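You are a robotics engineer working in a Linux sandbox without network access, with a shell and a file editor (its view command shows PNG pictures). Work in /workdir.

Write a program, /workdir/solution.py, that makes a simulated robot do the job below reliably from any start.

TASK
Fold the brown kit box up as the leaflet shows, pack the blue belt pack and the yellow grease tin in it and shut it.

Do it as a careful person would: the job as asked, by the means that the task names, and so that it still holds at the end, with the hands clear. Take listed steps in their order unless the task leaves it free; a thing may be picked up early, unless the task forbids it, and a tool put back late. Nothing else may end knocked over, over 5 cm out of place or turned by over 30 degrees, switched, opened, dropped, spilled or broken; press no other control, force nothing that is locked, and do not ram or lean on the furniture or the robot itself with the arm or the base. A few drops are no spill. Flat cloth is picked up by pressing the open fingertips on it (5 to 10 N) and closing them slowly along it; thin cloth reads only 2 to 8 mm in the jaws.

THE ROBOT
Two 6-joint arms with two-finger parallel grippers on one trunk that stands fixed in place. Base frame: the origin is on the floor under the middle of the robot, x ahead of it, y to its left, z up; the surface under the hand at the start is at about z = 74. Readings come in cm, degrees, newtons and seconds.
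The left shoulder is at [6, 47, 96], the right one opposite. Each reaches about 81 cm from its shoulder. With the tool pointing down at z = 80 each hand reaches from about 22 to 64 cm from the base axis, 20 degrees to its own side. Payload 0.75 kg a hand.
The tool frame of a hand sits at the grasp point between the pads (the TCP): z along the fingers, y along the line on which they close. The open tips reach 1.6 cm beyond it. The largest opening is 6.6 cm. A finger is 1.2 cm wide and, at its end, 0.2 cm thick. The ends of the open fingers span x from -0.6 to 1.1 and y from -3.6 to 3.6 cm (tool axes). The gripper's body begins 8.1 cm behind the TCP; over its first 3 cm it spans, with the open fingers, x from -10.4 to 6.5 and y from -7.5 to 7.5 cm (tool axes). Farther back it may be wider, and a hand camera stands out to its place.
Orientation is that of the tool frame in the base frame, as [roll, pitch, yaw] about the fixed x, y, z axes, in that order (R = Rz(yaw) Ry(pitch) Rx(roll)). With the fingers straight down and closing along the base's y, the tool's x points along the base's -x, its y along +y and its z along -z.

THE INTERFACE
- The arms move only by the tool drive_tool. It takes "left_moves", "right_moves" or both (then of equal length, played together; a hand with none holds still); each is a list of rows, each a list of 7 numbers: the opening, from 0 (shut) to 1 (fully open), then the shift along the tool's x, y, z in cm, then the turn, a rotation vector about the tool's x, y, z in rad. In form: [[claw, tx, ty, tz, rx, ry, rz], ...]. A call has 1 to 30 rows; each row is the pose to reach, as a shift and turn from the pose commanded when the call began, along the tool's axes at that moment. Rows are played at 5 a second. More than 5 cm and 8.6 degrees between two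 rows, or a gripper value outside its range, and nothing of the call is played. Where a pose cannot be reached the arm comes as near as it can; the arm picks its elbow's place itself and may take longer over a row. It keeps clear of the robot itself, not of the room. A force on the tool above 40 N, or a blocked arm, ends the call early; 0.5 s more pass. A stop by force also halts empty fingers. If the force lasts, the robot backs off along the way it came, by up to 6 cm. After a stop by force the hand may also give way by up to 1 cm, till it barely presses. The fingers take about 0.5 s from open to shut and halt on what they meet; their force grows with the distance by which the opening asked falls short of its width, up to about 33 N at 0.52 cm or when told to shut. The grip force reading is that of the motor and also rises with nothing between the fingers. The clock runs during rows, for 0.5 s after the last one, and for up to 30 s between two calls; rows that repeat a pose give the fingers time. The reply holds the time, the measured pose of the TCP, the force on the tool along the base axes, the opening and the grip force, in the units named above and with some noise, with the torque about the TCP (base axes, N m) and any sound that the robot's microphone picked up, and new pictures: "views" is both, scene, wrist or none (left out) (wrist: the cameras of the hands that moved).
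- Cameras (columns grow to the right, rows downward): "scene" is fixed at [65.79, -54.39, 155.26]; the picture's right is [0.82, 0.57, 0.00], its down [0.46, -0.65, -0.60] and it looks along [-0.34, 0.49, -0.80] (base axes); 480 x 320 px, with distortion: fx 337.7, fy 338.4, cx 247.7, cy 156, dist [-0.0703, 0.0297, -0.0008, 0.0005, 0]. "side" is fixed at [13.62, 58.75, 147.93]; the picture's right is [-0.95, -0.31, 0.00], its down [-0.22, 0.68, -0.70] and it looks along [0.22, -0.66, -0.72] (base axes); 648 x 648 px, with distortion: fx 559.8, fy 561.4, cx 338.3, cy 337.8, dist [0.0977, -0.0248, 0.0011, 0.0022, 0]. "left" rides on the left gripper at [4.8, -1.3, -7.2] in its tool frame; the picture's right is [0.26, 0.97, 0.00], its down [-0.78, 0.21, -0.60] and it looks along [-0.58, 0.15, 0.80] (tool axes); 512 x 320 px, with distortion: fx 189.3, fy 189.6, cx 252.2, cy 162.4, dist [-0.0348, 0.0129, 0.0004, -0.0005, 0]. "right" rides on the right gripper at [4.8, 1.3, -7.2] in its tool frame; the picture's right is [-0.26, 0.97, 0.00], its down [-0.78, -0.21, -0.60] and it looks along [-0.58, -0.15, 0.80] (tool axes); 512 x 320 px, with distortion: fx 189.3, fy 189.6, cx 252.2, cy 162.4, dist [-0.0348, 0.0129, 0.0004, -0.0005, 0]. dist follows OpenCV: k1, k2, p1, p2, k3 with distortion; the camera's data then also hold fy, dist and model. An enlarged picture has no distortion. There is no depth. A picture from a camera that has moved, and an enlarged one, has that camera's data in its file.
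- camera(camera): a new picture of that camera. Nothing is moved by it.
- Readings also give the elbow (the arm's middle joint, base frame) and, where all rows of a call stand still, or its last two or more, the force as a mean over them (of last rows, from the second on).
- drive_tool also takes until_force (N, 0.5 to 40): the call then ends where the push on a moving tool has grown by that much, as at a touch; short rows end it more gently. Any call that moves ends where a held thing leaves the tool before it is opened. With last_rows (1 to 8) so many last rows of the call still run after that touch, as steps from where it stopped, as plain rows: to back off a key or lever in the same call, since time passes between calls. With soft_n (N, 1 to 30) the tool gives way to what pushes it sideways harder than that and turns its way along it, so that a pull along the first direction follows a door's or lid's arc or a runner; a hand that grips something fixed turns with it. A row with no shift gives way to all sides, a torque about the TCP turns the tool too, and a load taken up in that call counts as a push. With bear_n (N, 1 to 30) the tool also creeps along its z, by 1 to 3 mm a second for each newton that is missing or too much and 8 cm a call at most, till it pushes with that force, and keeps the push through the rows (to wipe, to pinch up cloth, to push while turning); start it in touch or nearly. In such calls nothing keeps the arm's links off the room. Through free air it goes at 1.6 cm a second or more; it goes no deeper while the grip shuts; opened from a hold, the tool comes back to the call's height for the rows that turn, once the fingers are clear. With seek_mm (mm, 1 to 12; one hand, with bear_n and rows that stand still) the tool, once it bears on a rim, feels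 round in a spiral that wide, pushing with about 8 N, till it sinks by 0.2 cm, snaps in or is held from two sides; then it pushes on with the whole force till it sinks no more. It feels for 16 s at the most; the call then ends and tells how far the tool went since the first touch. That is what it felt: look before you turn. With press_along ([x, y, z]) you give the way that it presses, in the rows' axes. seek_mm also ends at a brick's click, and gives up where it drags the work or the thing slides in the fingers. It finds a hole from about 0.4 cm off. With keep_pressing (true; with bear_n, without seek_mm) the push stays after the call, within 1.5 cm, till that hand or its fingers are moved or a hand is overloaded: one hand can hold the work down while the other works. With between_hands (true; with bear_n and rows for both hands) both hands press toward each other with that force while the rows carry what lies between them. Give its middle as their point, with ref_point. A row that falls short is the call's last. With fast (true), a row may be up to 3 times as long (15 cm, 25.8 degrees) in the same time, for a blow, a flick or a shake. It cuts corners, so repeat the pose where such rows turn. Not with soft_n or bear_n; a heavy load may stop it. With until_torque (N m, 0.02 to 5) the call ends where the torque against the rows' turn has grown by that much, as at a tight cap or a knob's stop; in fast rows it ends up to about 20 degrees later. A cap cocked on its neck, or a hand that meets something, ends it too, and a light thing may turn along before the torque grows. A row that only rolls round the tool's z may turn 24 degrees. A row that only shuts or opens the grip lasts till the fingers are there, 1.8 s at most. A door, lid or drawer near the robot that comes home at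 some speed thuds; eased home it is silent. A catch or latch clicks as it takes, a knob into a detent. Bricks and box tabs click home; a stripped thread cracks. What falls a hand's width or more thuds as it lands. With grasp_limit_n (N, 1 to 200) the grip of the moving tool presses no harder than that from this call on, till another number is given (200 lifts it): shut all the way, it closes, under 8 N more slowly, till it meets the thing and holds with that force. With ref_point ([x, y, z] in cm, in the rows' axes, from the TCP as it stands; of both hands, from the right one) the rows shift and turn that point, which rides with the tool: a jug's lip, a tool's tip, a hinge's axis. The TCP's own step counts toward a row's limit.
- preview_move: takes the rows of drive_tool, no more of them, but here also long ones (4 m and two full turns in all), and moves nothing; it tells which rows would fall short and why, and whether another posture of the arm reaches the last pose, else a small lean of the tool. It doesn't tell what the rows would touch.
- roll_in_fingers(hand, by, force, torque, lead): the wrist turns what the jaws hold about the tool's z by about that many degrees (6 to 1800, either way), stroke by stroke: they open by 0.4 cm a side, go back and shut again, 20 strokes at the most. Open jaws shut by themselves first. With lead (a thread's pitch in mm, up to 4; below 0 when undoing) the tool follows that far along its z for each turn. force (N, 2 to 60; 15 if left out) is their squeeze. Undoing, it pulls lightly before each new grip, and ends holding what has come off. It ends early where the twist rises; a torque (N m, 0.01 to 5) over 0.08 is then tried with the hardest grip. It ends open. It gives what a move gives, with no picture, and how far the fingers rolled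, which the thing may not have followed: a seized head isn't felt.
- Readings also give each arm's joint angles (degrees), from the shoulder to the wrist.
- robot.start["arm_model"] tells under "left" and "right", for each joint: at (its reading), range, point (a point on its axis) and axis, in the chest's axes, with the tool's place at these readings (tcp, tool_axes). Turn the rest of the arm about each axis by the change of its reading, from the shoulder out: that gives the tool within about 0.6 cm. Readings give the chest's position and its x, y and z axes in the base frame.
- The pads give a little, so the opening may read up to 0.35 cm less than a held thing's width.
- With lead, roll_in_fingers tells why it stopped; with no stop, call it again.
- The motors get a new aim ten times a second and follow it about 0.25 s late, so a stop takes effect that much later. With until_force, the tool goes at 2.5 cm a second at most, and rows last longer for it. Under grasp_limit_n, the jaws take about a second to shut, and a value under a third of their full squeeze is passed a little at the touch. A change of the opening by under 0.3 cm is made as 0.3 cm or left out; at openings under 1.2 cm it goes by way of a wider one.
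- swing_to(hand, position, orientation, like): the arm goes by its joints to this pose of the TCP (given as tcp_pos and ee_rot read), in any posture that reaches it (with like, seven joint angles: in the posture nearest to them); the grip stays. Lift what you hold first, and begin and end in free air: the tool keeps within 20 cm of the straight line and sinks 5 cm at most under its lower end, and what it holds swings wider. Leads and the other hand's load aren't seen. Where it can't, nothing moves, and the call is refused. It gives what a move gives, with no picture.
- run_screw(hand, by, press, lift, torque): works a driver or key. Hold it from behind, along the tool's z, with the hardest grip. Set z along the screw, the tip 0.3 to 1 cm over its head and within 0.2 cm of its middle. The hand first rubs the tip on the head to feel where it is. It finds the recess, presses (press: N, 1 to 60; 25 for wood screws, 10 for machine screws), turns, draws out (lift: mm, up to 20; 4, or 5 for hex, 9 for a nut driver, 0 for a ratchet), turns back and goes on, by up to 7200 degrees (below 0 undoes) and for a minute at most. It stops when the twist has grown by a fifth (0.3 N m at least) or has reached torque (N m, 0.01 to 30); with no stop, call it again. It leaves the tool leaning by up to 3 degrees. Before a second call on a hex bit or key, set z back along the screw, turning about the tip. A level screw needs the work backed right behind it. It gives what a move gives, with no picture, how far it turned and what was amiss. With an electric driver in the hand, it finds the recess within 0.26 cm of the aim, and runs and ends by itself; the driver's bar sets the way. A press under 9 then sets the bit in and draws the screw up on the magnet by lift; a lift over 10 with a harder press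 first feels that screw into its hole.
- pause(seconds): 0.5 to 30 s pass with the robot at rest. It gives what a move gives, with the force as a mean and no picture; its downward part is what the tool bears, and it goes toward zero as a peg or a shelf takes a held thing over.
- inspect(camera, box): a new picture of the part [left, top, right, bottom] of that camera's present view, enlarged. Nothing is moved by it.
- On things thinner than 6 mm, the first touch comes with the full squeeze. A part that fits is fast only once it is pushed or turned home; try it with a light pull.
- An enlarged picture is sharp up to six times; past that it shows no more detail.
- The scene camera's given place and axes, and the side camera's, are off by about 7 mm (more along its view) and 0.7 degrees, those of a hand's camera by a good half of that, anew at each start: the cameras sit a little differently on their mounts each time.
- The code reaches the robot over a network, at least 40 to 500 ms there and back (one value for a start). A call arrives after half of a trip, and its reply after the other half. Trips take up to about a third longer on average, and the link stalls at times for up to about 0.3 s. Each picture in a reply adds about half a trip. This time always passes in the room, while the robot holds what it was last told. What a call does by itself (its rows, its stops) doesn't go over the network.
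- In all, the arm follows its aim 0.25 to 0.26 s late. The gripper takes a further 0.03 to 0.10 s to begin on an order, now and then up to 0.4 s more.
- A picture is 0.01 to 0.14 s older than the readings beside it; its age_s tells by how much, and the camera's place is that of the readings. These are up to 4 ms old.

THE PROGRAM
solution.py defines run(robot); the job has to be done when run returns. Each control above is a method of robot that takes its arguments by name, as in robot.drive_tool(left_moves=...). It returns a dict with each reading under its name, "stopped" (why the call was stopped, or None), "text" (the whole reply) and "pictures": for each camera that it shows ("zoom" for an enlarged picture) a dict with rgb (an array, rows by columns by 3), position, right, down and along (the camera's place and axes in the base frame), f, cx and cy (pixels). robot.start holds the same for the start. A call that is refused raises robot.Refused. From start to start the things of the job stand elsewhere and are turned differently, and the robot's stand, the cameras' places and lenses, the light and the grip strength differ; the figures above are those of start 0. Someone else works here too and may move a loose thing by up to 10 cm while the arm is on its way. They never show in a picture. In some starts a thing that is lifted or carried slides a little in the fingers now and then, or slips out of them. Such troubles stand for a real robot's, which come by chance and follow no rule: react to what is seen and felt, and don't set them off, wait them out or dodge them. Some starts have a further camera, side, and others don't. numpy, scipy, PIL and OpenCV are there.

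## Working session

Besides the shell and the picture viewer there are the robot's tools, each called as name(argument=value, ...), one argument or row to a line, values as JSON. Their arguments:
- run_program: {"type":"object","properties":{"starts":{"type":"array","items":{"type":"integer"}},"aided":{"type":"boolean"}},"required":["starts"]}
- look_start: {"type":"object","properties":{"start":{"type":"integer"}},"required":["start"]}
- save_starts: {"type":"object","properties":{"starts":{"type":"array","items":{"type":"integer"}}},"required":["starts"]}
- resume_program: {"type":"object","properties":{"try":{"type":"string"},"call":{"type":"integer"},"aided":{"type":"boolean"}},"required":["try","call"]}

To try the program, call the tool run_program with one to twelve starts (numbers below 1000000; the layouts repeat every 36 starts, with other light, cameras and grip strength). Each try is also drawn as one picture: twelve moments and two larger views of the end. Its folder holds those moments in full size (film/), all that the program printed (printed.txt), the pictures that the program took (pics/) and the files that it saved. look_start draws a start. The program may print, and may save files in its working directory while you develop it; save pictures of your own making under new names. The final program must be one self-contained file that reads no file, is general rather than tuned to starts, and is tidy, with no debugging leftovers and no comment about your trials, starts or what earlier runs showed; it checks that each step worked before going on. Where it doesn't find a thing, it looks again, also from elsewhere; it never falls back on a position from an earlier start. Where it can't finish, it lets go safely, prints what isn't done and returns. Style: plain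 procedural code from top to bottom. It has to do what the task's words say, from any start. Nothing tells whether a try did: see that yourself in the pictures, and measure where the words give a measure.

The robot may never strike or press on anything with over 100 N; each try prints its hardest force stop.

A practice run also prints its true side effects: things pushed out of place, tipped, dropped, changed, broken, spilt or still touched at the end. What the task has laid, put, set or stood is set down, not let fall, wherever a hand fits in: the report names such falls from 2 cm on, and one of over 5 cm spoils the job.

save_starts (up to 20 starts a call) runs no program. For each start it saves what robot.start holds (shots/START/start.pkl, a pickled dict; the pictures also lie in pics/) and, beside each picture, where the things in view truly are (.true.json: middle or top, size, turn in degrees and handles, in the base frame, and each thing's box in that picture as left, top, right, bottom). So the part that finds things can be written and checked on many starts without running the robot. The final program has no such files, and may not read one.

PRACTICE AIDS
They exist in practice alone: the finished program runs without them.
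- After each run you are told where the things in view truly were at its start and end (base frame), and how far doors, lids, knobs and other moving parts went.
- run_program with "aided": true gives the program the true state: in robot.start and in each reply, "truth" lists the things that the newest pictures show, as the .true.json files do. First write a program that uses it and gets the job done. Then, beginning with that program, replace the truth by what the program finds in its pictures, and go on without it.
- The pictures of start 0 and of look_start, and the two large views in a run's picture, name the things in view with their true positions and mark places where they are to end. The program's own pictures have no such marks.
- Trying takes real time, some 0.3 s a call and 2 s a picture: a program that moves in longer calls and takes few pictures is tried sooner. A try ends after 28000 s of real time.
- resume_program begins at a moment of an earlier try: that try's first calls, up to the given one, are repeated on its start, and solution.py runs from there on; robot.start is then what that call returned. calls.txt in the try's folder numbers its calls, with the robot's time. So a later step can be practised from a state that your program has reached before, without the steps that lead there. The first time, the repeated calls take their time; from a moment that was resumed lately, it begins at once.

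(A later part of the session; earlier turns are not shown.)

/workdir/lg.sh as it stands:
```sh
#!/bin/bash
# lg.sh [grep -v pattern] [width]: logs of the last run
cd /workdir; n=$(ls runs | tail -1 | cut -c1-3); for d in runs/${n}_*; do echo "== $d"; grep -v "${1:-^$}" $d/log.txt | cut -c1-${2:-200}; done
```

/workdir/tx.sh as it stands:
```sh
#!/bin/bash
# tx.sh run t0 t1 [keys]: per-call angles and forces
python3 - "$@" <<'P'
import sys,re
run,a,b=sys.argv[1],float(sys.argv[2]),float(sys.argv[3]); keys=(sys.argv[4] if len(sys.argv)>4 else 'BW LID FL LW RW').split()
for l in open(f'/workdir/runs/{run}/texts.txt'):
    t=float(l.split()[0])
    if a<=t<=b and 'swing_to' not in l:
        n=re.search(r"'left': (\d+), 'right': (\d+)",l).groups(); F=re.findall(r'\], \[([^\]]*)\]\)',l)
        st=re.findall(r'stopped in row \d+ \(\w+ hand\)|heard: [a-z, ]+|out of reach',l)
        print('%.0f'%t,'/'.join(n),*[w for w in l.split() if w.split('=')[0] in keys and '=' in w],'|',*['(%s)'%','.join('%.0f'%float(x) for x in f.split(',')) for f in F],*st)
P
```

resume_program(
  try="093_start83",
  call=489,
  aided=true,
)

```text
start 83: the program ran to its end; ended at 1328 s after 29 calls; force stops 0; side effects: none; picture: runs/103_start83/film.png
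truly, at the start (base frame, cm): brown kit box middle [28.1, 11.2, 74.1], turned 14.0 degrees; blue belt pack middle [51.6, -0.9, 75.0], turned -88.0 degrees; brown kit box inside top [28.1, 11.4, 74.3], turned 14.0 degrees; yellow grease tin middle [54.1, 21.7, 75.0], turned -114.0 degrees; brown kit box right lid wing middle [33.6, 33.6, 74.1], turned to 0.0 degrees (shut 90.0, open 0.0); leaflet middle [57.1, 42.6, 87.3], turned -44.0 degrees; brown kit box wall top middle [31.3, -1.7, 74.1], turned to -0.0 degrees (shut 90.0, open 0.0); brown kit box front wall middle [30.6, 1.2, 74.1], turned to -0.0 degrees (shut 90.0, open 0.0); brown kit box inner wall middle [32.1, -4.6, 74.1], turned to -0.0 degrees (shut 90.0, open 0.0); brown kit box right back ear middle [37.1, 24.0, 74.1], turned to 0.0 degrees (shut 90.0, open 0.0); brown kit box left front ear middle [19.1, -1.6, 74.1], turned to -0.0 degrees (shut 90.0, open 0.0); brown kit box lid middle [23.3, 30.7, 74.1], turned to 0.0 degrees (shut 90.0, open 0.0); brown kit box right front ear middle [42.1, 4.1, 74.1], turned to -0.0 degrees (shut 90.0, open 0.0); brown kit box lid flap middle [21.0, 39.8, 74.1], turned to 0.0 degrees (shut 90.0, open 0.0); brown kit box left side middle [16.7, 8.3, 74.1], turned to -0.0 degrees (shut 90.0, open 0.0); brown kit box back wall middle [25.6, 21.2, 74.1], turned to -0.0 degrees (shut 90.0, open 0.0)
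truly, at the end (base frame, cm): brown kit box middle [34.9, -1.1, 74.1], turned -12.0 degrees; blue belt pack middle [31.4, -0.2, 75.3], turned -102.0 degrees; brown kit box inside top [34.9, -0.9, 74.3], turned -12.0 degrees; yellow grease tin middle [38.7, -0.9, 75.3], turned 75.0 degrees; brown kit box left back ear middle [30.3, 7.4, 76.8], turned to 89.5 degrees (shut 90.0, open 0.0); brown kit box back wall middle [36.5, 6.5, 76.8], turned to 87.6 degrees (shut 90.0, open 0.0); brown kit box left lid wing middle [26.4, 1.1, 77.3], turned to 88.1 degrees (shut 90.0, open 0.0); brown kit box left side middle [25.9, 0.8, 76.8], turned to 89.6 degrees (shut 90.0, open 0.0); brown kit box lid middle [35.0, -0.4, 79.3], turned to 93.3 degrees (shut 90.0, open 0.0); brown kit box right back ear middle [42.5, 4.9, 76.8], turned to 89.5 degrees (shut 90.0, open 0.0); brown kit box wall top middle [33.4, -8.3, 79.5], turned to 88.6 degrees (shut 90.0, open 0.0); brown kit box lid flap middle [33.6, -7.4, 77.0], turned to 86.5 degrees (shut 90.0, open 0.0); brown kit box right lid wing middle [43.5, -2.4, 77.3], turned to 89.0 degrees (shut 90.0, open 0.0); brown kit box inner wall middle [33.5, -7.9, 76.9], turned to 90.7 degrees (shut 90.0, open 0.0); brown kit box right side middle [43.9, -2.9, 76.8], turned to 89.6 degrees (shut 90.0, open 0.0); brown kit box front wall middle [33.3, -8.6, 76.8], turned to 89.5 degrees (shut 90.0, open 0.0)
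truly, parts that move: brown kit box right lid wing turns from 90 (shut) to 0 (open) degrees: 0 at the start, 0 to 89.8 on the way, 89 at the end; brown kit box wall top turns from 90 (shut) to 0 (open) degrees: -0 at the start, -0 to 89.3 on the way, 88.6 at the end; brown kit box front wall turns from 90 (shut) to 0 (open) degrees: -0 at the start, -0 to 89.9 on the way, 89.5 at the end; brown kit box inner wall turns from 90 (shut) to 0 (open) degrees: -0 at the start, -0 to 90.7 on the way, 90.7 at the end; brown kit box right back ear turns from 90 (shut) to 0 (open) degrees: 0 at the start, 0 to 90.8 on the way, 89.5 at the end; brown kit box left front ear turns from 90 (shut) to 0 (open) degrees: -0 at the start, -0 to -0 on the way, -0 at the end; brown kit box lid turns from 90 (shut) to 0 (open) degrees: 0 at the start, 0 to 93.3 on the way, 93.3 at the end; brown kit box right front ear turns from 90 (shut) to 0 (open) degrees: -0 at the start, -0 to -0 on the way, -0 at the end
```

```bash
cd /workdir; ./lg.sh '^$' 170 | head -50; ./tx.sh $(ls runs | tail -1) 1275 1295 "BW LID FL LB RB"
```

```text
== runs/103_start83
 1260 seen LS=90/90 RS=89/90 LF=0/90 RF=0/90 LB=89/90 RB=88/91 FW=90/90 WT=89/90 IW=90/90 BW=55/57 LID=55/53 LW=88/95 RW=90/88 FL=31/60 (35,-2,-12) e(0.2,-0.4,-0.3)
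 1260 PLAN lid l 0.4 (0,19) (-0,-0.7) 0 hold (0,-6.9) (-0.2,0.7)
 1288     r th 50 BW=82 FL=31 tip (-11.4,15.2) d 8.9 off -0.8 (35,-2,-12) e(0.4,0.5,-0.4) F 0
 1290     l th 60 BW=84 FL=31 tip (-11.4,15.2) d 7.1 off 2.8 (35,-2,-12) e(0.4,0.6,-0.4) F 0
 1294     r th 63 BW=84 FL=119 tip (-5.5,8.6) d 3.4 off 0.9 (35,-2,-12) e(0.2,-0.1,-0.4) F 4
 1296     l+r th 66 BW=85 FL=122 tip (-5.6,7.8) d 3.4 off 1.0 (35,-2,-12) e(0.1,-0.2,-1.4) F 4
 1297     l th 67 BW=85 FL=123 tip (-5.6,7.8) d 3.2 off 1.0 (35,-2,-12) e(0.1,-0.2,-1.4) F 4
 1299     l+r th 72 BW=86 FL=127 tip (-5.8,6.8) d 2.8 off 1.1 (35,-2,-12) e(0.0,-0.3,-0.4) F 4
 1301     l+r th 75 BW=86 FL=119 tip (-6.3,6.2) d 2.7 off 1.0 (35,-2,-12) e(0.0,-0.3,-0.4) F 4
 1303     l+r th 82 BW=87 FL=92 tip (-7.4,6.5) d 1.0 off 0.9 (35,-2,-12) e(0.0,-0.7,-0.4) F 3
 1306     r th 82 BW=87 FL=92 tip (-12.1,9.4) d -1.6 off 5.9 (35,-2,-12) e(0.0,-0.6,-0.4) F 0
 1306 tuck None
 1328 DONE lid BW=88/88 LID=93/90 FL=86/90 (35,-2,-12) e(0.1,-0.4,-0.4)
 1328 END LS=90 RS=90 LB=90 RB=90 FW=90 WT=89 IW=91 BW=88 LID=93 LW=88 RW=89 FL=86 [([31.4, -0.2, 75.3], -102.0, 0), ([38.7, -0.9, 75.3], 75.0, 0)]
1277 9/0 LB=89 RB=88 BW=52 LID=53 FL=31 | (2,-0,2) (-1,-2,12)
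1280 13/0 LB=90 RB=90 BW=90 LID=52 FL=31 | (0,3,-3) (-2,-2,13)
1282 7/0 LB=90 RB=90 BW=82 LID=60 FL=31 | (-0,2,-4) (0,0,11)
1288 0/23 LB=89 RB=89 BW=82 LID=59 FL=31 | (0,0,-3) (-1,0,-4)
1290 6/0 LB=89 RB=89 BW=84 LID=66 FL=31 | (-1,2,-2) (-1,0,-4)
1294 0/19 LB=89 RB=89 BW=84 LID=68 FL=119 | (0,3,-1) (-6,-8,2)
```

```bash
cd /workdir && mkdir -p v/src_103 && cp src/*.py v/src_103/ && wc -l src/*.py && cat src/j_pack.py
```

```text
   138 src/a_base.py
    93 src/b_box.py
   129 src/c_move.py
   186 src/d_room.py
   342 src/e_see.py
   248 src/f_look.py
   170 src/g_plan.py
   166 src/h_shift.py
   305 src/i_fold.py
   151 src/j_pack.py
   138 src/k_lid.py
   120 src/l_run.py
  2186 total

# ---------------------------------------------------------------- carrying the loose things

GRIP_SKEWS = (0, 14, -14, 28, -28, 42, -42)
RELEASE = 5.9  # how far the jaws open to let a thing go


def pose_in_box(pose):
    return vec(*in_box(vec(*pose[:2], TABLE))[:2], pose[2] - now.box[2])


def grasps(thing, poses, floor, width, card):
    """Ways down to a thing that lies in one of some poses of the box frame, with the pose and the skew of each."""
    def stops(x, y, heading, skew):
        R = along_edge(rot_z(heading)[:, 1], skew, 1, 0)
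        tip = vec(x, y, floor + tip_drop(R)) + 0.9 * R[:, 2] * (1, 1, 0)
        return [stop(tip + UP * height, R, width / OPENING, bends={}) for height in (8.5 - floor, 0.3)]

    headings = np.radians(np.arange(0, 360, 180 if thing.size[0] > OPENING else 20))
    options = list(product(poses, headings, GRIP_SKEWS))
    ways = bundle([(abs(skew) / 80, stops(x, y, yaw + heading, skew)) for (x, y, yaw), heading, skew in options],
                  [(raised(card),)] * 2)
    ways.poses, _, ways.skews = zip(*options)
    return ways


def carry_job(thing, targets, floor):
    """Ways to take a thing, wherever the box may be by then, and ways to set it down in one of some poses."""
    card, others = card_points(), [other for other in now.things if other is not thing]
    picks = grasps(thing, [pose_in_box(thing.pose)], 0, OPENING, card[:0])
    picks.rated = {hand: rate(hand, picks, now.box, others) for hand in HANDS}
    puts = grasps(thing, targets, floor, RELEASE, card)
    return SimpleNamespace(name=thing.name, thing=thing, picks=picks, puts=puts, helps=[], card=card[::3], tree=raised(card))


def match_grasps(job, pose):
    """To stay level, a thing has to be taken and set down with the same skew: pair each way of setting it down
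    with the best such way of taking it, with the box at a pose."""
    R, t = box_axes(pose)
    job.work = SimpleNamespace(**{**vars(job.puts), "costs": {}, "picks": {}})
    for hand, (index, costs, swept) in job.picks.rated.items():
        costs = 0.5 * costs + tightness(card_gap((swept - t) @ R, job.tree).min(1, initial=9) - 0.5, 2)
        cheapest = {job.picks.skews[index[k]]: (costs[k], job.picks.stops[index[k]]) for k in np.argsort(-costs)}
        extra, job.work.picks[hand] = zip(*(cheapest.get(skew, (np.inf, None)) for skew in job.puts.skews))
        job.work.costs[hand] = job.puts.costs[hand] + extra


def take_aim(hand, thing, pick):
    """Look at a thing from over it with the hand that is to take it. Give the way down to where it is seen,
    or None if it is too far from where it was."""
    approach(hand, pick[0], 0)
    before = pose_in_box(thing.pose)
    look_at_thing(thing, hand)
    *shift, twist = pose_in_box(thing.pose) - before
    twist = ((twist + np.pi / 2) % np.pi - np.pi / 2) * (thing.size[0] > OPENING)
    if length(shift) > 2 or abs(twist) > 0.2:
        return None
    return [stop(s.tip + (*shift, 0), rot_z(twist) @ s.R, s.grip) for s in pick]


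def carry(plan):
    """Take a thing and set it down; tell whether it stayed in the fingers till then."""
    def holding():
        return abs(jaws(hand) - (thing.size[1] - 0.2)) < 0.6

    def gripping(s, push=0):
        return stop(s.tip, s.R, 0, 0, -push * UP)

    hand, thing, put = plan.hand, plan.job.thing, plan.stops
    let_go(hand)
    retire(OTHER[hand])
    pick = take_aim(hand, thing, plan.job.work.picks[hand][plan.index])
    if not pick:
        return False
    approach(hand, pick[0], 0)
    follow(hand, pick, rest=2)
    if tip_at(hand)[2] - pick[1].tip[2] < 0.9:
        follow(hand, [gripping(pick[1])], rest=4)
    held = holding()
    if held:
        things, now.things = now.things, [other for other in now.things if other is not thing]
        now.arm[hand].load = thing.size[0] / 2 + 1
        try:
            follow(hand, [gripping(pick[0])], 1.2, carrying=True)
            play({hand: route(hand, inverse(hand, *in_world(gripping(put[0]))[:2]), 0)}, carrying=True)
            follow(hand, [gripping(put[1], 2)], rest=2, carrying=True)
            held = holding()
        except Trouble:
            held = False
        now.things, now.arm[hand].load = things, 0
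    p, R = forward(hand, now.arm[hand].q)
    height = put[0].tip[2] - tip_at(hand)[2]
    play({hand: line(hand, [(p, R, RELEASE / OPENING)])}, rest=3)
    play({hand: line(hand, [(p + UP * max(height, 0), R, RELEASE / OPENING)])}, rest=0)
    if held:
        x, y, yaw = plan.job.work.poses[plan.index]
        thing.pose = vec(*world(x, y, 0)[:2], yaw + now.box[2])
    return held


def free_places(thing, keep_clear):
    """Poses in the box frame, out of the way, where a thing can lie on the table away from some points."""
    spots = grid(range(24, 58, 2), range(-44, 1, 2), (TABLE,))
    free = cKDTree(keep_clear[:, :2]).query(spots[:, :2])[0] > thing.size[0] / 2 + 3
    free &= (table_gap(spots) > 8) & (leaflet_gap(spots) > 9)
    for other in now.things:
        free &= thing_gap(other, spots) > (9 if other is not thing else 1)
    spots = sorted(spots[free], key=lambda spot: -length(spot[:2] - (32, 0)))
    return [pose_in_box(vec(x, y, yaw)) for x, y, _ in spots[:24:3] for yaw in np.radians((0, 45, 90, 135))]


def set_aside(thing, keep_clear):
    """Put a thing on a free place of the table; tell whether that worked."""
    for _ in range(4):
        places = free_places(thing, keep_clear)
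        plan = places and choose(carry_job(thing, places, 0), now.box, now.things)
        if not (plan and plan.hand):
            return False
        if carry(plan):
            return True
    return False


def top_of(thing, pose):
    """Points over a thing's top, as it lies in the box in some pose."""
    spots = grid(*(np.linspace(-side / 2, side / 2, int(side) + 2) for side in thing.size[:2]), (CARD + thing.size[2],))
    if thing.size[0] < OPENING:
        spots = spots[length(spots[:, :2]) < thing.size[0] / 2 + 0.15]
    return spots @ rot_z(pose[2]).T + (*pose[:2], 0)


def pack_job(name, state):
    """A thing goes into the left or the right half of the box, as far as can be from what is there already."""
    def gap(pose):
        return min([cdist(top_of(thing, pose), top).min() for top in now.packed] + [1.5])

    thing = next(thing for thing in now.things if thing.name == name)
    poses = [vec(x, 0.4, np.pi / 2) for x in (3.6, -3.6) + (5, -5) * len(now.packed)]
    return carry_job(thing, [pose for pose in poses if gap(pose) == max(map(gap, poses))], CARD)


def pack(plan):
    """Carry a thing into the box; it is packed if it is then seen there, clear of where the wings and the flap go."""
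    thing = plan.job.thing
    carry(plan)
    look_at_thing(thing, plan.hand)
    look_at_box()
    top = top_of(thing, pose_in_box(thing.pose))
    if np.abs(top[:, 0]).max() < 8.6 and np.abs(top[:, 1] - 0.7).max() < 7:
        now.packed.append(top)
        now.things = [other for other in now.things if other is not thing]
```

```bash
cd /workdir && cat src/a_base.py src/l_run.py && cat mk.sh dev/x2.py
```

```text
"""Fold the kit box, pack the belt pack and the grease tin in it, and shut it.

Lengths are in cm. The box frame has its origin under the middle of the box's
floor, x toward the right side wall, y toward the lid and z up.
"""
import re
from itertools import product
from types import SimpleNamespace

import cv2
import numpy as np
from scipy.ndimage import map_coordinates, maximum_filter
from scipy.optimize import least_squares
from scipy.spatial import cKDTree
from scipy.spatial.distance import cdist
from scipy.spatial.transform import Rotation

TABLE = 74.0
HANDS = ("left", "right")
SIGN = {"left": -1, "right": 1}
OTHER = {"left": "right", "right": "left"}
BACK, UP = np.eye(3)[1:]

now = SimpleNamespace()  # all that is known of the robot and the work


class Trouble(Exception):
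    """A step that could not be done."""


# ---------------------------------------------------------------- small geometry

def vec(*values):
    return np.array(values, float)


def length(v):
    return np.linalg.norm(v, axis=-1)


def unit(v):
    return v / length(v)[..., None]


def turn(rotvec):
    return cv2.Rodrigues(np.asarray(rotvec, float))[0]


def rotvec_of(R):
    return Rotation.from_matrix(R).as_rotvec()


def rot_y(a):
    c, s, o = np.cos(a), np.sin(a), np.zeros(np.shape(a))
    return np.stack([c, o, s, o, o + 1, o, -s, o, c], -1).reshape(*o.shape, 3, 3)


def rot_z(a):
    c, s, o = np.cos(a), np.sin(a), np.zeros(np.shape(a))
    return np.stack([c, -s, o, s, c, o, o, o, o + 1], -1).reshape(*o.shape, 3, 3)


def frame(z, y):
    """Axes with this z, and y as near to the given one as can be."""
    x = unit(np.cross(y, z))
    return np.stack([x, np.cross(unit(z), x), unit(z)], -1)


def grid(*ranges):
    """Every combination of some values, one to a row."""
    return np.stack(np.meshgrid(*ranges, indexing="ij"), -1).reshape(-1, len(ranges)).astype(float)


DOWN = frame(-UP, vec(0, 1, 0))  # the tool's axes with the fingers straight down


# ---------------------------------------------------------------- the arms' geometry

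UPPER, BEND, FORE, HAND = 30.585, np.arctan2(5.955, 30), 30.0, 19.97
Q_LOW = np.radians([-175, -104, 2, -175, -105, -175])
Q_HIGH = np.radians([175, 70, 178, 175, 126, 175])
OPENING = 6.6
TIP = vec(0.25, 0, 1.6)  # the end of the shut fingers, in tool axes


def shoulder(hand):
    return vec(6, -47 * SIGN[hand], 96)


def links(hand, q):
    """The TCP, the tool's axes, and a point and an axis for each joint."""
    s, q = SIGN[hand], np.moveaxis(q, -1, 0)
    waist = rot_z(s * q[0])
    base = shoulder(hand) + 0 * waist[..., 2]
    elbow = base + (waist @ rot_y(q[1] + BEND))[..., 2] * UPPER
    fore = waist @ rot_y(q[1] + q[2])
    wrist = elbow + fore[..., 2] * FORE
    rolled = fore @ rot_z(s * q[3])
    R = rolled @ rot_y(q[4]) @ rot_z(s * q[5])
    points = [base, base, elbow, wrist, wrist, wrist]
    axes = [s * waist[..., 2], waist[..., 1], waist[..., 1], s * fore[..., 2], rolled[..., 1], s * R[..., 2]]
    return wrist + R[..., 2] * HAND, R, np.stack(points, -2), np.stack(axes, -2)


def forward(hand, q):
    return links(hand, q)[:2]


def inverse(hand, p, R):
    """The joint angles for a pose, with the wrist bent down; they are NaN where it is out of reach."""
    s = SIGN[hand]
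    w = p - R[..., 2] * HAND - shoulder(hand)
    d = length(w)
    d = np.where((d > 8) & (d < UPPER + FORE - 0.01), d, np.nan)
    waist = np.arctan2(w[..., 1], w[..., 0])
    lift = np.arccos(w[..., 2] / d) - np.arccos((UPPER ** 2 + d * d - FORE ** 2) / (2 * UPPER * d)) - BEND
    elbow = np.pi + BEND - np.arccos((UPPER ** 2 + FORE ** 2 - d * d) / (2 * UPPER * FORE))
    M = np.swapaxes(rot_z(waist) @ rot_y(lift + elbow), -1, -2) @ R
    return np.stack([s * waist, lift, elbow, s * np.arctan2(M[..., 1, 2], M[..., 0, 2]),
                     np.arccos(np.clip(M[..., 2, 2], -1, 1)), s * np.arctan2(M[..., 2, 1], -M[..., 2, 0])], -1)


def joint_torques(hand, q, force):
    """What a force (N) at the fingertips asks of each joint (N m)."""
    p, R, points, axes = links(hand, q)
    return np.sum(np.cross(axes, (p + R @ TIP)[..., None, :] - points) * force[..., None, :], -1) / 100


def weight_torques(hand, q):
    """What the arm's own weight puts on each joint (N m)."""
    _, R, points, axes = links(hand, q)
    base, elbow, wrist = (points[..., i, :] for i in (0, 2, 3))
    masses = [(0.8, base + 0.7 * (elbow - base), 2), (0.8, elbow + 0.55 * (wrist - elbow), 3),
              (0.85, wrist + R @ vec(-1, 0, 8.5), 6)]
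    return -0.0981 * sum(np.cross(axes, centre[..., None, :] - points)[..., 2] * mass * (np.arange(6) < carried_by)
                         for mass, centre, carried_by in masses)



# ---------------------------------------------------------------- the whole job

# For each kind of work: how it is planned, how it is done, and the angle that it leaves.
WORK = {"side": (panel_job, raise_panel, 88), "ear": (ear_job, turn_ear, 90), "top": (lift_job, lift_front, 42),
        "front": (roll_job, lock_front, 90), "wing": (panel_job, raise_panel, 90),
        "flap": (panel_job, raise_panel, 75), "lid": (lid_job, shut_lid, 90),
        **dict.fromkeys(SIZES, (pack_job, pack, 0))}
LEAST = {"side": 85, "ear": 62, "top": 24, "wing": 84, "flap": 62}  # the least angles at which creases have to rest


def jobs_for(names, later=()):
    """Jobs as the card is now, and later ones as it will be by then."""
    jobs = [WORK[kind(name)][0](name, now.angles) for name in names]
    state = {**now.angles, **{name: WORK[kind(name)][2] for name in names}}
    for name in later:
        jobs.append(WORK[kind(name)][0](name, state))
        state[name] = WORK[kind(name)][2]
    return jobs


def make_room(names, later):
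    """Slide the box to where the work is easier. If it stays hard, set loose things aside or turn the box round."""
    def hard():
        return not best.goals or best.plan.cost > EASY + 0.5

    jobs = jobs_for(names, later)
    jobs, later = jobs[:len(names)], jobs[len(names):]
    best = best_slide(jobs, later, now.things, np.inf)
    if hard() and now.things and names[0] not in SIZES:
        cleared = best_slide(jobs, later, [], best.cost - 2.5)
        if cleared.goals:
            swept = cleared.plan.swept.reshape(-1, 3)
            needed = np.vstack([*along_slide(card_points(), cleared.goals), swept[swept[:, 2] < TABLE + 6]])
            barring = [thing for thing in now.things if thing_gap(thing, needed).min() < 3]
            if all([set_aside(thing, needed) for thing in barring]):
                best = cleared
    if hard():
        turned = best_slide(jobs, later, now.things, best.cost, roundabout_slide)
        best = turned if turned.goals else best
    for goal in best.goals:
        if slide_is_clear(rim_points(), [goal], now.things):
            slide_box(goal)


def next_plan(names, later=()):
    """A plan for the easiest of some jobs; the box is moved first if none of them is easy where it is."""
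    for limit in (EASY, 1.7 * EASY, 3 * EASY, np.inf):
        plan = min((choose(job, now.box, now.things, limit) for job in jobs_for(names)), key=lambda plan: plan.cost)
        if plan.hand:
            return plan
        if np.isfinite(limit):
            make_room(names, later)
    raise Trouble("there is no room to work on the %s" % kind(names[0]))


def still_open(names):
    """Which of some jobs still want doing; the front wall has to be lifted before it can be locked."""
    if names == ["front"]:
        return [] if now.locked else ["top"] if now.angles["front"] < LEAST["top"] else names
    if names == ["lid"]:
        return [] if now.shut else now.angles["back"] < 8 and still_open(WINGS) or names
    if names[0] in SIZES:
        return [thing.name for thing in now.things if thing.name in names]
    return [name for name in names if now.angles[name] < LEAST[kind(name)]]


def work_on(names, later=()):
    """Do some jobs, the easiest first, each till it is seen or felt to be done."""
    name, troubled, now.failed = names[0], False, []
    for _ in range(len(names) + 8):
        try:
            if troubled:
                for hand in HANDS:
                    loosen(hand)
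                look_at_box(name if name in PANELS else None)
            troubled, left = False, still_open(names)
            if not left:
                return
            plan = next_plan(left, [crease for crease in later if crease not in left])
            name = plan.job.name
            now.failed.append(plan)
            if not plan.helps or take_hold(plan):
                WORK[kind(name)][1](plan)
        except Trouble as trouble:
            print("Trying again, since", trouble)
            troubled = True
    if troubled or still_open(names):
        raise Trouble("the work on the %s keeps going wrong" % kind(name))


def run(robot):
    now.robot, now.reading = robot, robot.start
    now.arm = {hand: SimpleNamespace(offset=np.zeros(6), hold=None, load=0) for hand in HANDS}
    now.angles = dict.fromkeys(PANELS, 0.0)
    now.box, now.leaflet, now.things, now.packed = np.zeros(3), None, [], []
    now.locked, now.clicks, now.shut, now.failed = [], 0, False, []
    for hand in HANDS:
        note_camera(hand, robot.start["pictures"][hand])
        take_over(hand)
    steps = [("finding the blank and the things", survey),
             ("raising the sides", work_on, SIDES, EARS + ["top"]),
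             ("turning the ears in", work_on, EARS, ["top", "front"]),
             ("raising and locking the front wall", work_on, ["front"], ["front"]),
             ("raising the lid's wings and flap", work_on, WINGS + ["flap"]),
             *(("packing the " + name, work_on, [name], ["lid"]) for name in SIZES),
             ("shutting the lid", work_on, ["lid"])]
    try:
        while steps:
            steps[0][1](*steps[0][2:])
            steps.pop(0)
        print("The box is folded, packed and shut.")
    except (Trouble, robot.Refused) as trouble:
        print("Stopped, since %s. Not done: %s." % (trouble, ", ".join(step[0] for step in steps)))
    for hand in HANDS:
        try:
            loosen(hand)
            retire(hand)
        except (Trouble, robot.Refused) as trouble:
            print("The %s hand stays where it is, since %s." % (hand, trouble))
#!/bin/bash
cd /workdir; cat src/[a-y]_*.py dev/devlib.py "$@" > solution.py; python3 -m py_compile solution.py

import traceback
sh=lambda n:n if isinstance(n,str) or n is None else n[0][0]+''.join('+-'[k<0] for k in n[1:])
def things_true(): upd(); return [(TR[n]['centre'],TR[n]['yaw'],TR[n].get('tilt')) for n in ('blue belt pack','yellow grease tin') if n in TR]
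def both():
    upd(); o=[]
    for n,k in SH.items():
        t,m=TR.get(n,{}).get('now',0),now.angles[KEY[n]]
        if (abs(t-LASTA.get(k,(0,0))[0])>2.5 or abs(m-LASTA.get(k,(0,0))[1])>4): o.append('%s=%.0f/%.0f'%(k,t,m)); LASTA[k]=(t,m)
    return ' '.join(o)
LASTA={}
def boxerr():
    b=tbox()
    if not b: return ''
    e=deg(now.box)-vec(*b[0],b[1]); e[2]=(e[2]+180)%360-180
    return '(%.0f,%.0f,%.0f) e(%.1f,%.1f,%.1f)'%(*deg(now.box),*e)
STRICT=[False]; FAILS=[]
class Enough(Exception): pass
def _act(r,plan):
    n=plan.job.name; ok=n not in still_open(['front'] if n=='top' else [n])
    log('DONE' if ok else 'FAILED',sh(n),both(),boxerr())
    if not ok:
        snap(); FAILS.append(n)
        if STRICT[0] or len(FAILS)>4: raise Enough()
for _n in ('raise_panel','turn_ear','lift_front','lock_front','shut_lid','pack'): hook(_n,after=_act)
WORK={k:(a,globals()[b.__name__],c) for k,(a,b,c) in WORK.items()}
def _hold(plan):
    s=plan.stops[0]; log('PLAN',sh(plan.job.name),plan.hand[0],'%.1f'%plan.cost,v1(s.tip[:2]),v1(s.R[:2,2]),s.side,'hold',v1(plan.helps[0][0].tip[:2]),v1(plan.helps[0][0].R[:2,2]))
hook('take_hold',before=_hold,after=lambda r,p: r or log('HOLD FAILED'))
v1=lambda v:'('+','.join(('%.1f'%x).replace('.0','').replace('-0,','0,') for x in v)+')'
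LF=[None,None]
hook('fit_outline',after=lambda r,*a: LF.__setitem__(0,r))
hook('guess_shape',after=lambda r,sht,n,e: LF.__setitem__(1,[*r[0].values(),r[1]]))
def _rb(r,shot,names,m):
    if not r: log('  read_box failed',shot.n,shot.hand,sh(names),'share %.2f'%LF[0].share,LF[0].count,names and np.array(LF[1]))
hook('read_box',after=_rb)
hook('slide_box',before=lambda g: log('SLIDE to',v1(deg(g))))
hook('drag',after=lambda r,g: r and log('  drag',boxerr())); hook('tow',after=lambda r,g: r and log('  tow',boxerr()))
hook('prise_once',after=lambda r,*a: log('  prise %.0f'%r))
hook('hoist_lid',after=lambda r,*a: log('  lift',angs(),'|',mine()))
hook('carry',after=lambda r,p: log('CARRY',p.job.name,p.hand[0],'%.1f'%p.cost,r,deg(p.job.thing.pose),things_true()))
hook('look_at_thing',after=lambda r,t,h: log('  seen',h[0],things_true()[t.name[0]=='g'] if len(things_true())>1 else '',t.name,deg(t.pose),deg(pose_in_box(t.pose))))
hook('survey',after=lambda r: log('leaflet',now.leaflet.foot,'edge',now.table.inward[:,0],now.table.corner,[deg(t.pose) for t in now.things]))
_print=print
def print(*a,**k):
    if 'file' in k: return _print(*a,**k)
    _print(*a); log('PRINT',*a)
    if a[0].startswith('Trying'):
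        FAILS.append(0)
        if STRICT[0] or len(FAILS)>4: raise Enough()
_run=run
def run(robot):
    try: _run(robot)
    except Enough: pass
    except Exception: log(traceback.format_exc()); raise
    finally: log('END',angs(),things_true()); dump()
import copy,base64
def _ck(*a):
    st={k:v for k,v in vars(now).items() if k not in ('robot','reading','failed')}
    pickle.dump(st,open('ck_%d_%.0f.pkl'%(CALLS[0],now.reading['time']),'wb'))
CALLS=[0]
hook('look_at_box',after=_ck); hook('survey',after=_ck); hook('look_at_thing',after=_ck)
def snap(tag=''):
    for c in ('scene','side'):
        cam=now.robot.start['pictures'].get(c) if 'pictures' in now.robot.start else None
        cam=cam or SNAPCAM.get(c)
        if not cam: continue
        eye,axes=given_pose(cam); u=project(cam,(world(0,SNAPY[0],5)-eye)@axes); r=cam['f']*19/length(world(0,0,0)-eye)
        H,W=(320,480) if c=='scene' else (648,648)
        b=[int(max(0,u[0]-r)),int(max(0,u[1]-r)),int(min(W,u[0]+r)),int(min(H,u[1]+r))]
        cv2.imwrite('snap_%04.0f%s_%s.png'%(now.reading['time'],tag,c),now.robot.inspect(camera=c,box=b)['pictures']['zoom']['rgb'][...,::-1])
SNAPCAM={}; SNAPY=[4]
_play=play
def play(*a,**k):
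    try: return _play(*a,**k)
    except Trouble: snap(); raise
VERBOSE=set(); INOP=[None]
_follow=follow
def some(keys): return ' '.join(w for w in angs().split() if w.split('=')[0] in keys.split())
def heard(): return re.findall('heard:.*',now.reading['text'])
def follow(hand,stops,pace=0.8,**o):
    if INOP[0] is None: return _follow(hand,stops,pace,**o)
    for i,s in enumerate(stops):
        _follow(hand,[s],pace,**{**o,'rest':o.get('rest',1) if i==len(stops)-1 else 0})
        log('    ',hand[0],s.tip,'off',tip_at(hand,s.side)-s.tip,'w %.1f'%jaws(hand),some(INOP[0]),*heard())
def verbose(fn,keys,cond=lambda p:True):
    def b(p,*a):
        if cond(p): upd(now.robot.camera(camera='scene')); INOP[0]=keys
    hook(fn,before=b,after=lambda *a: INOP.__setitem__(0,None))
    global WORK; WORK={k:(a,globals()[b.__name__],c) for k,(a,b,c) in WORK.items()}
def restore(robot,blob,n):
    CALLS[0]=n
    for c in ('scene','side'):
        try: SNAPCAM[c]=robot.camera(camera=c)['pictures'][c]; CALLS[0]+=1
        except robot.Refused: pass
    vars(now).update(pickle.loads(base64.b64decode(blob))); now.robot=Spy(robot); now.reading=robot.start; now.failed=[]; now.shut=False
    if not hasattr(now,'table'): now.table=SimpleNamespace(inward=now.edge.axes[:,:2],corner=vec(now.edge.distance,-50 if now.edge.axes[0,0]>.9 else -68))
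    for a in now.arm.values(): a.load=0
    now.packed=[p if np.ndim(p) else grid((2*p,5*p),(-4,0,4),(2.3,)) for p in now.packed]
class Spy:
    def __init__(s,r): s.r=r; s.Refused=r.Refused; s.start=r.start
    def __getattr__(s,n):
        def f(*a,**k):
            r=getattr(s.r,n)(*a,**k); CALLS[0]+=1
            if n not in('camera','inspect'):
                with open('texts.txt','a') as o: _print('%.1f'%r['time'],n,{h:len(k.get(h+'_moves',[])) for h in HANDS},' | '.join(l for l in r['text'].split('\n') if not re.match(r'(time|left_|right_|chest|truth|left joints|right joints)',l)),(upd(r),angs0())[1],'W=%.1f/%.1f'%tuple(r[h+'_gripper_width'] for h in HANDS),*[(r[h+'_joint angles'],r[h+'_force']) for h in HANDS],file=o)
            return r
        return f
_run2=run
def run(robot): _run2(Spy(robot))

def angs0(): return ' '.join(f"{s}={TR[n]['now']:.0f}" for n,s in SH.items() if n in TR and abs(TR[n]['now'])>0.9)
```

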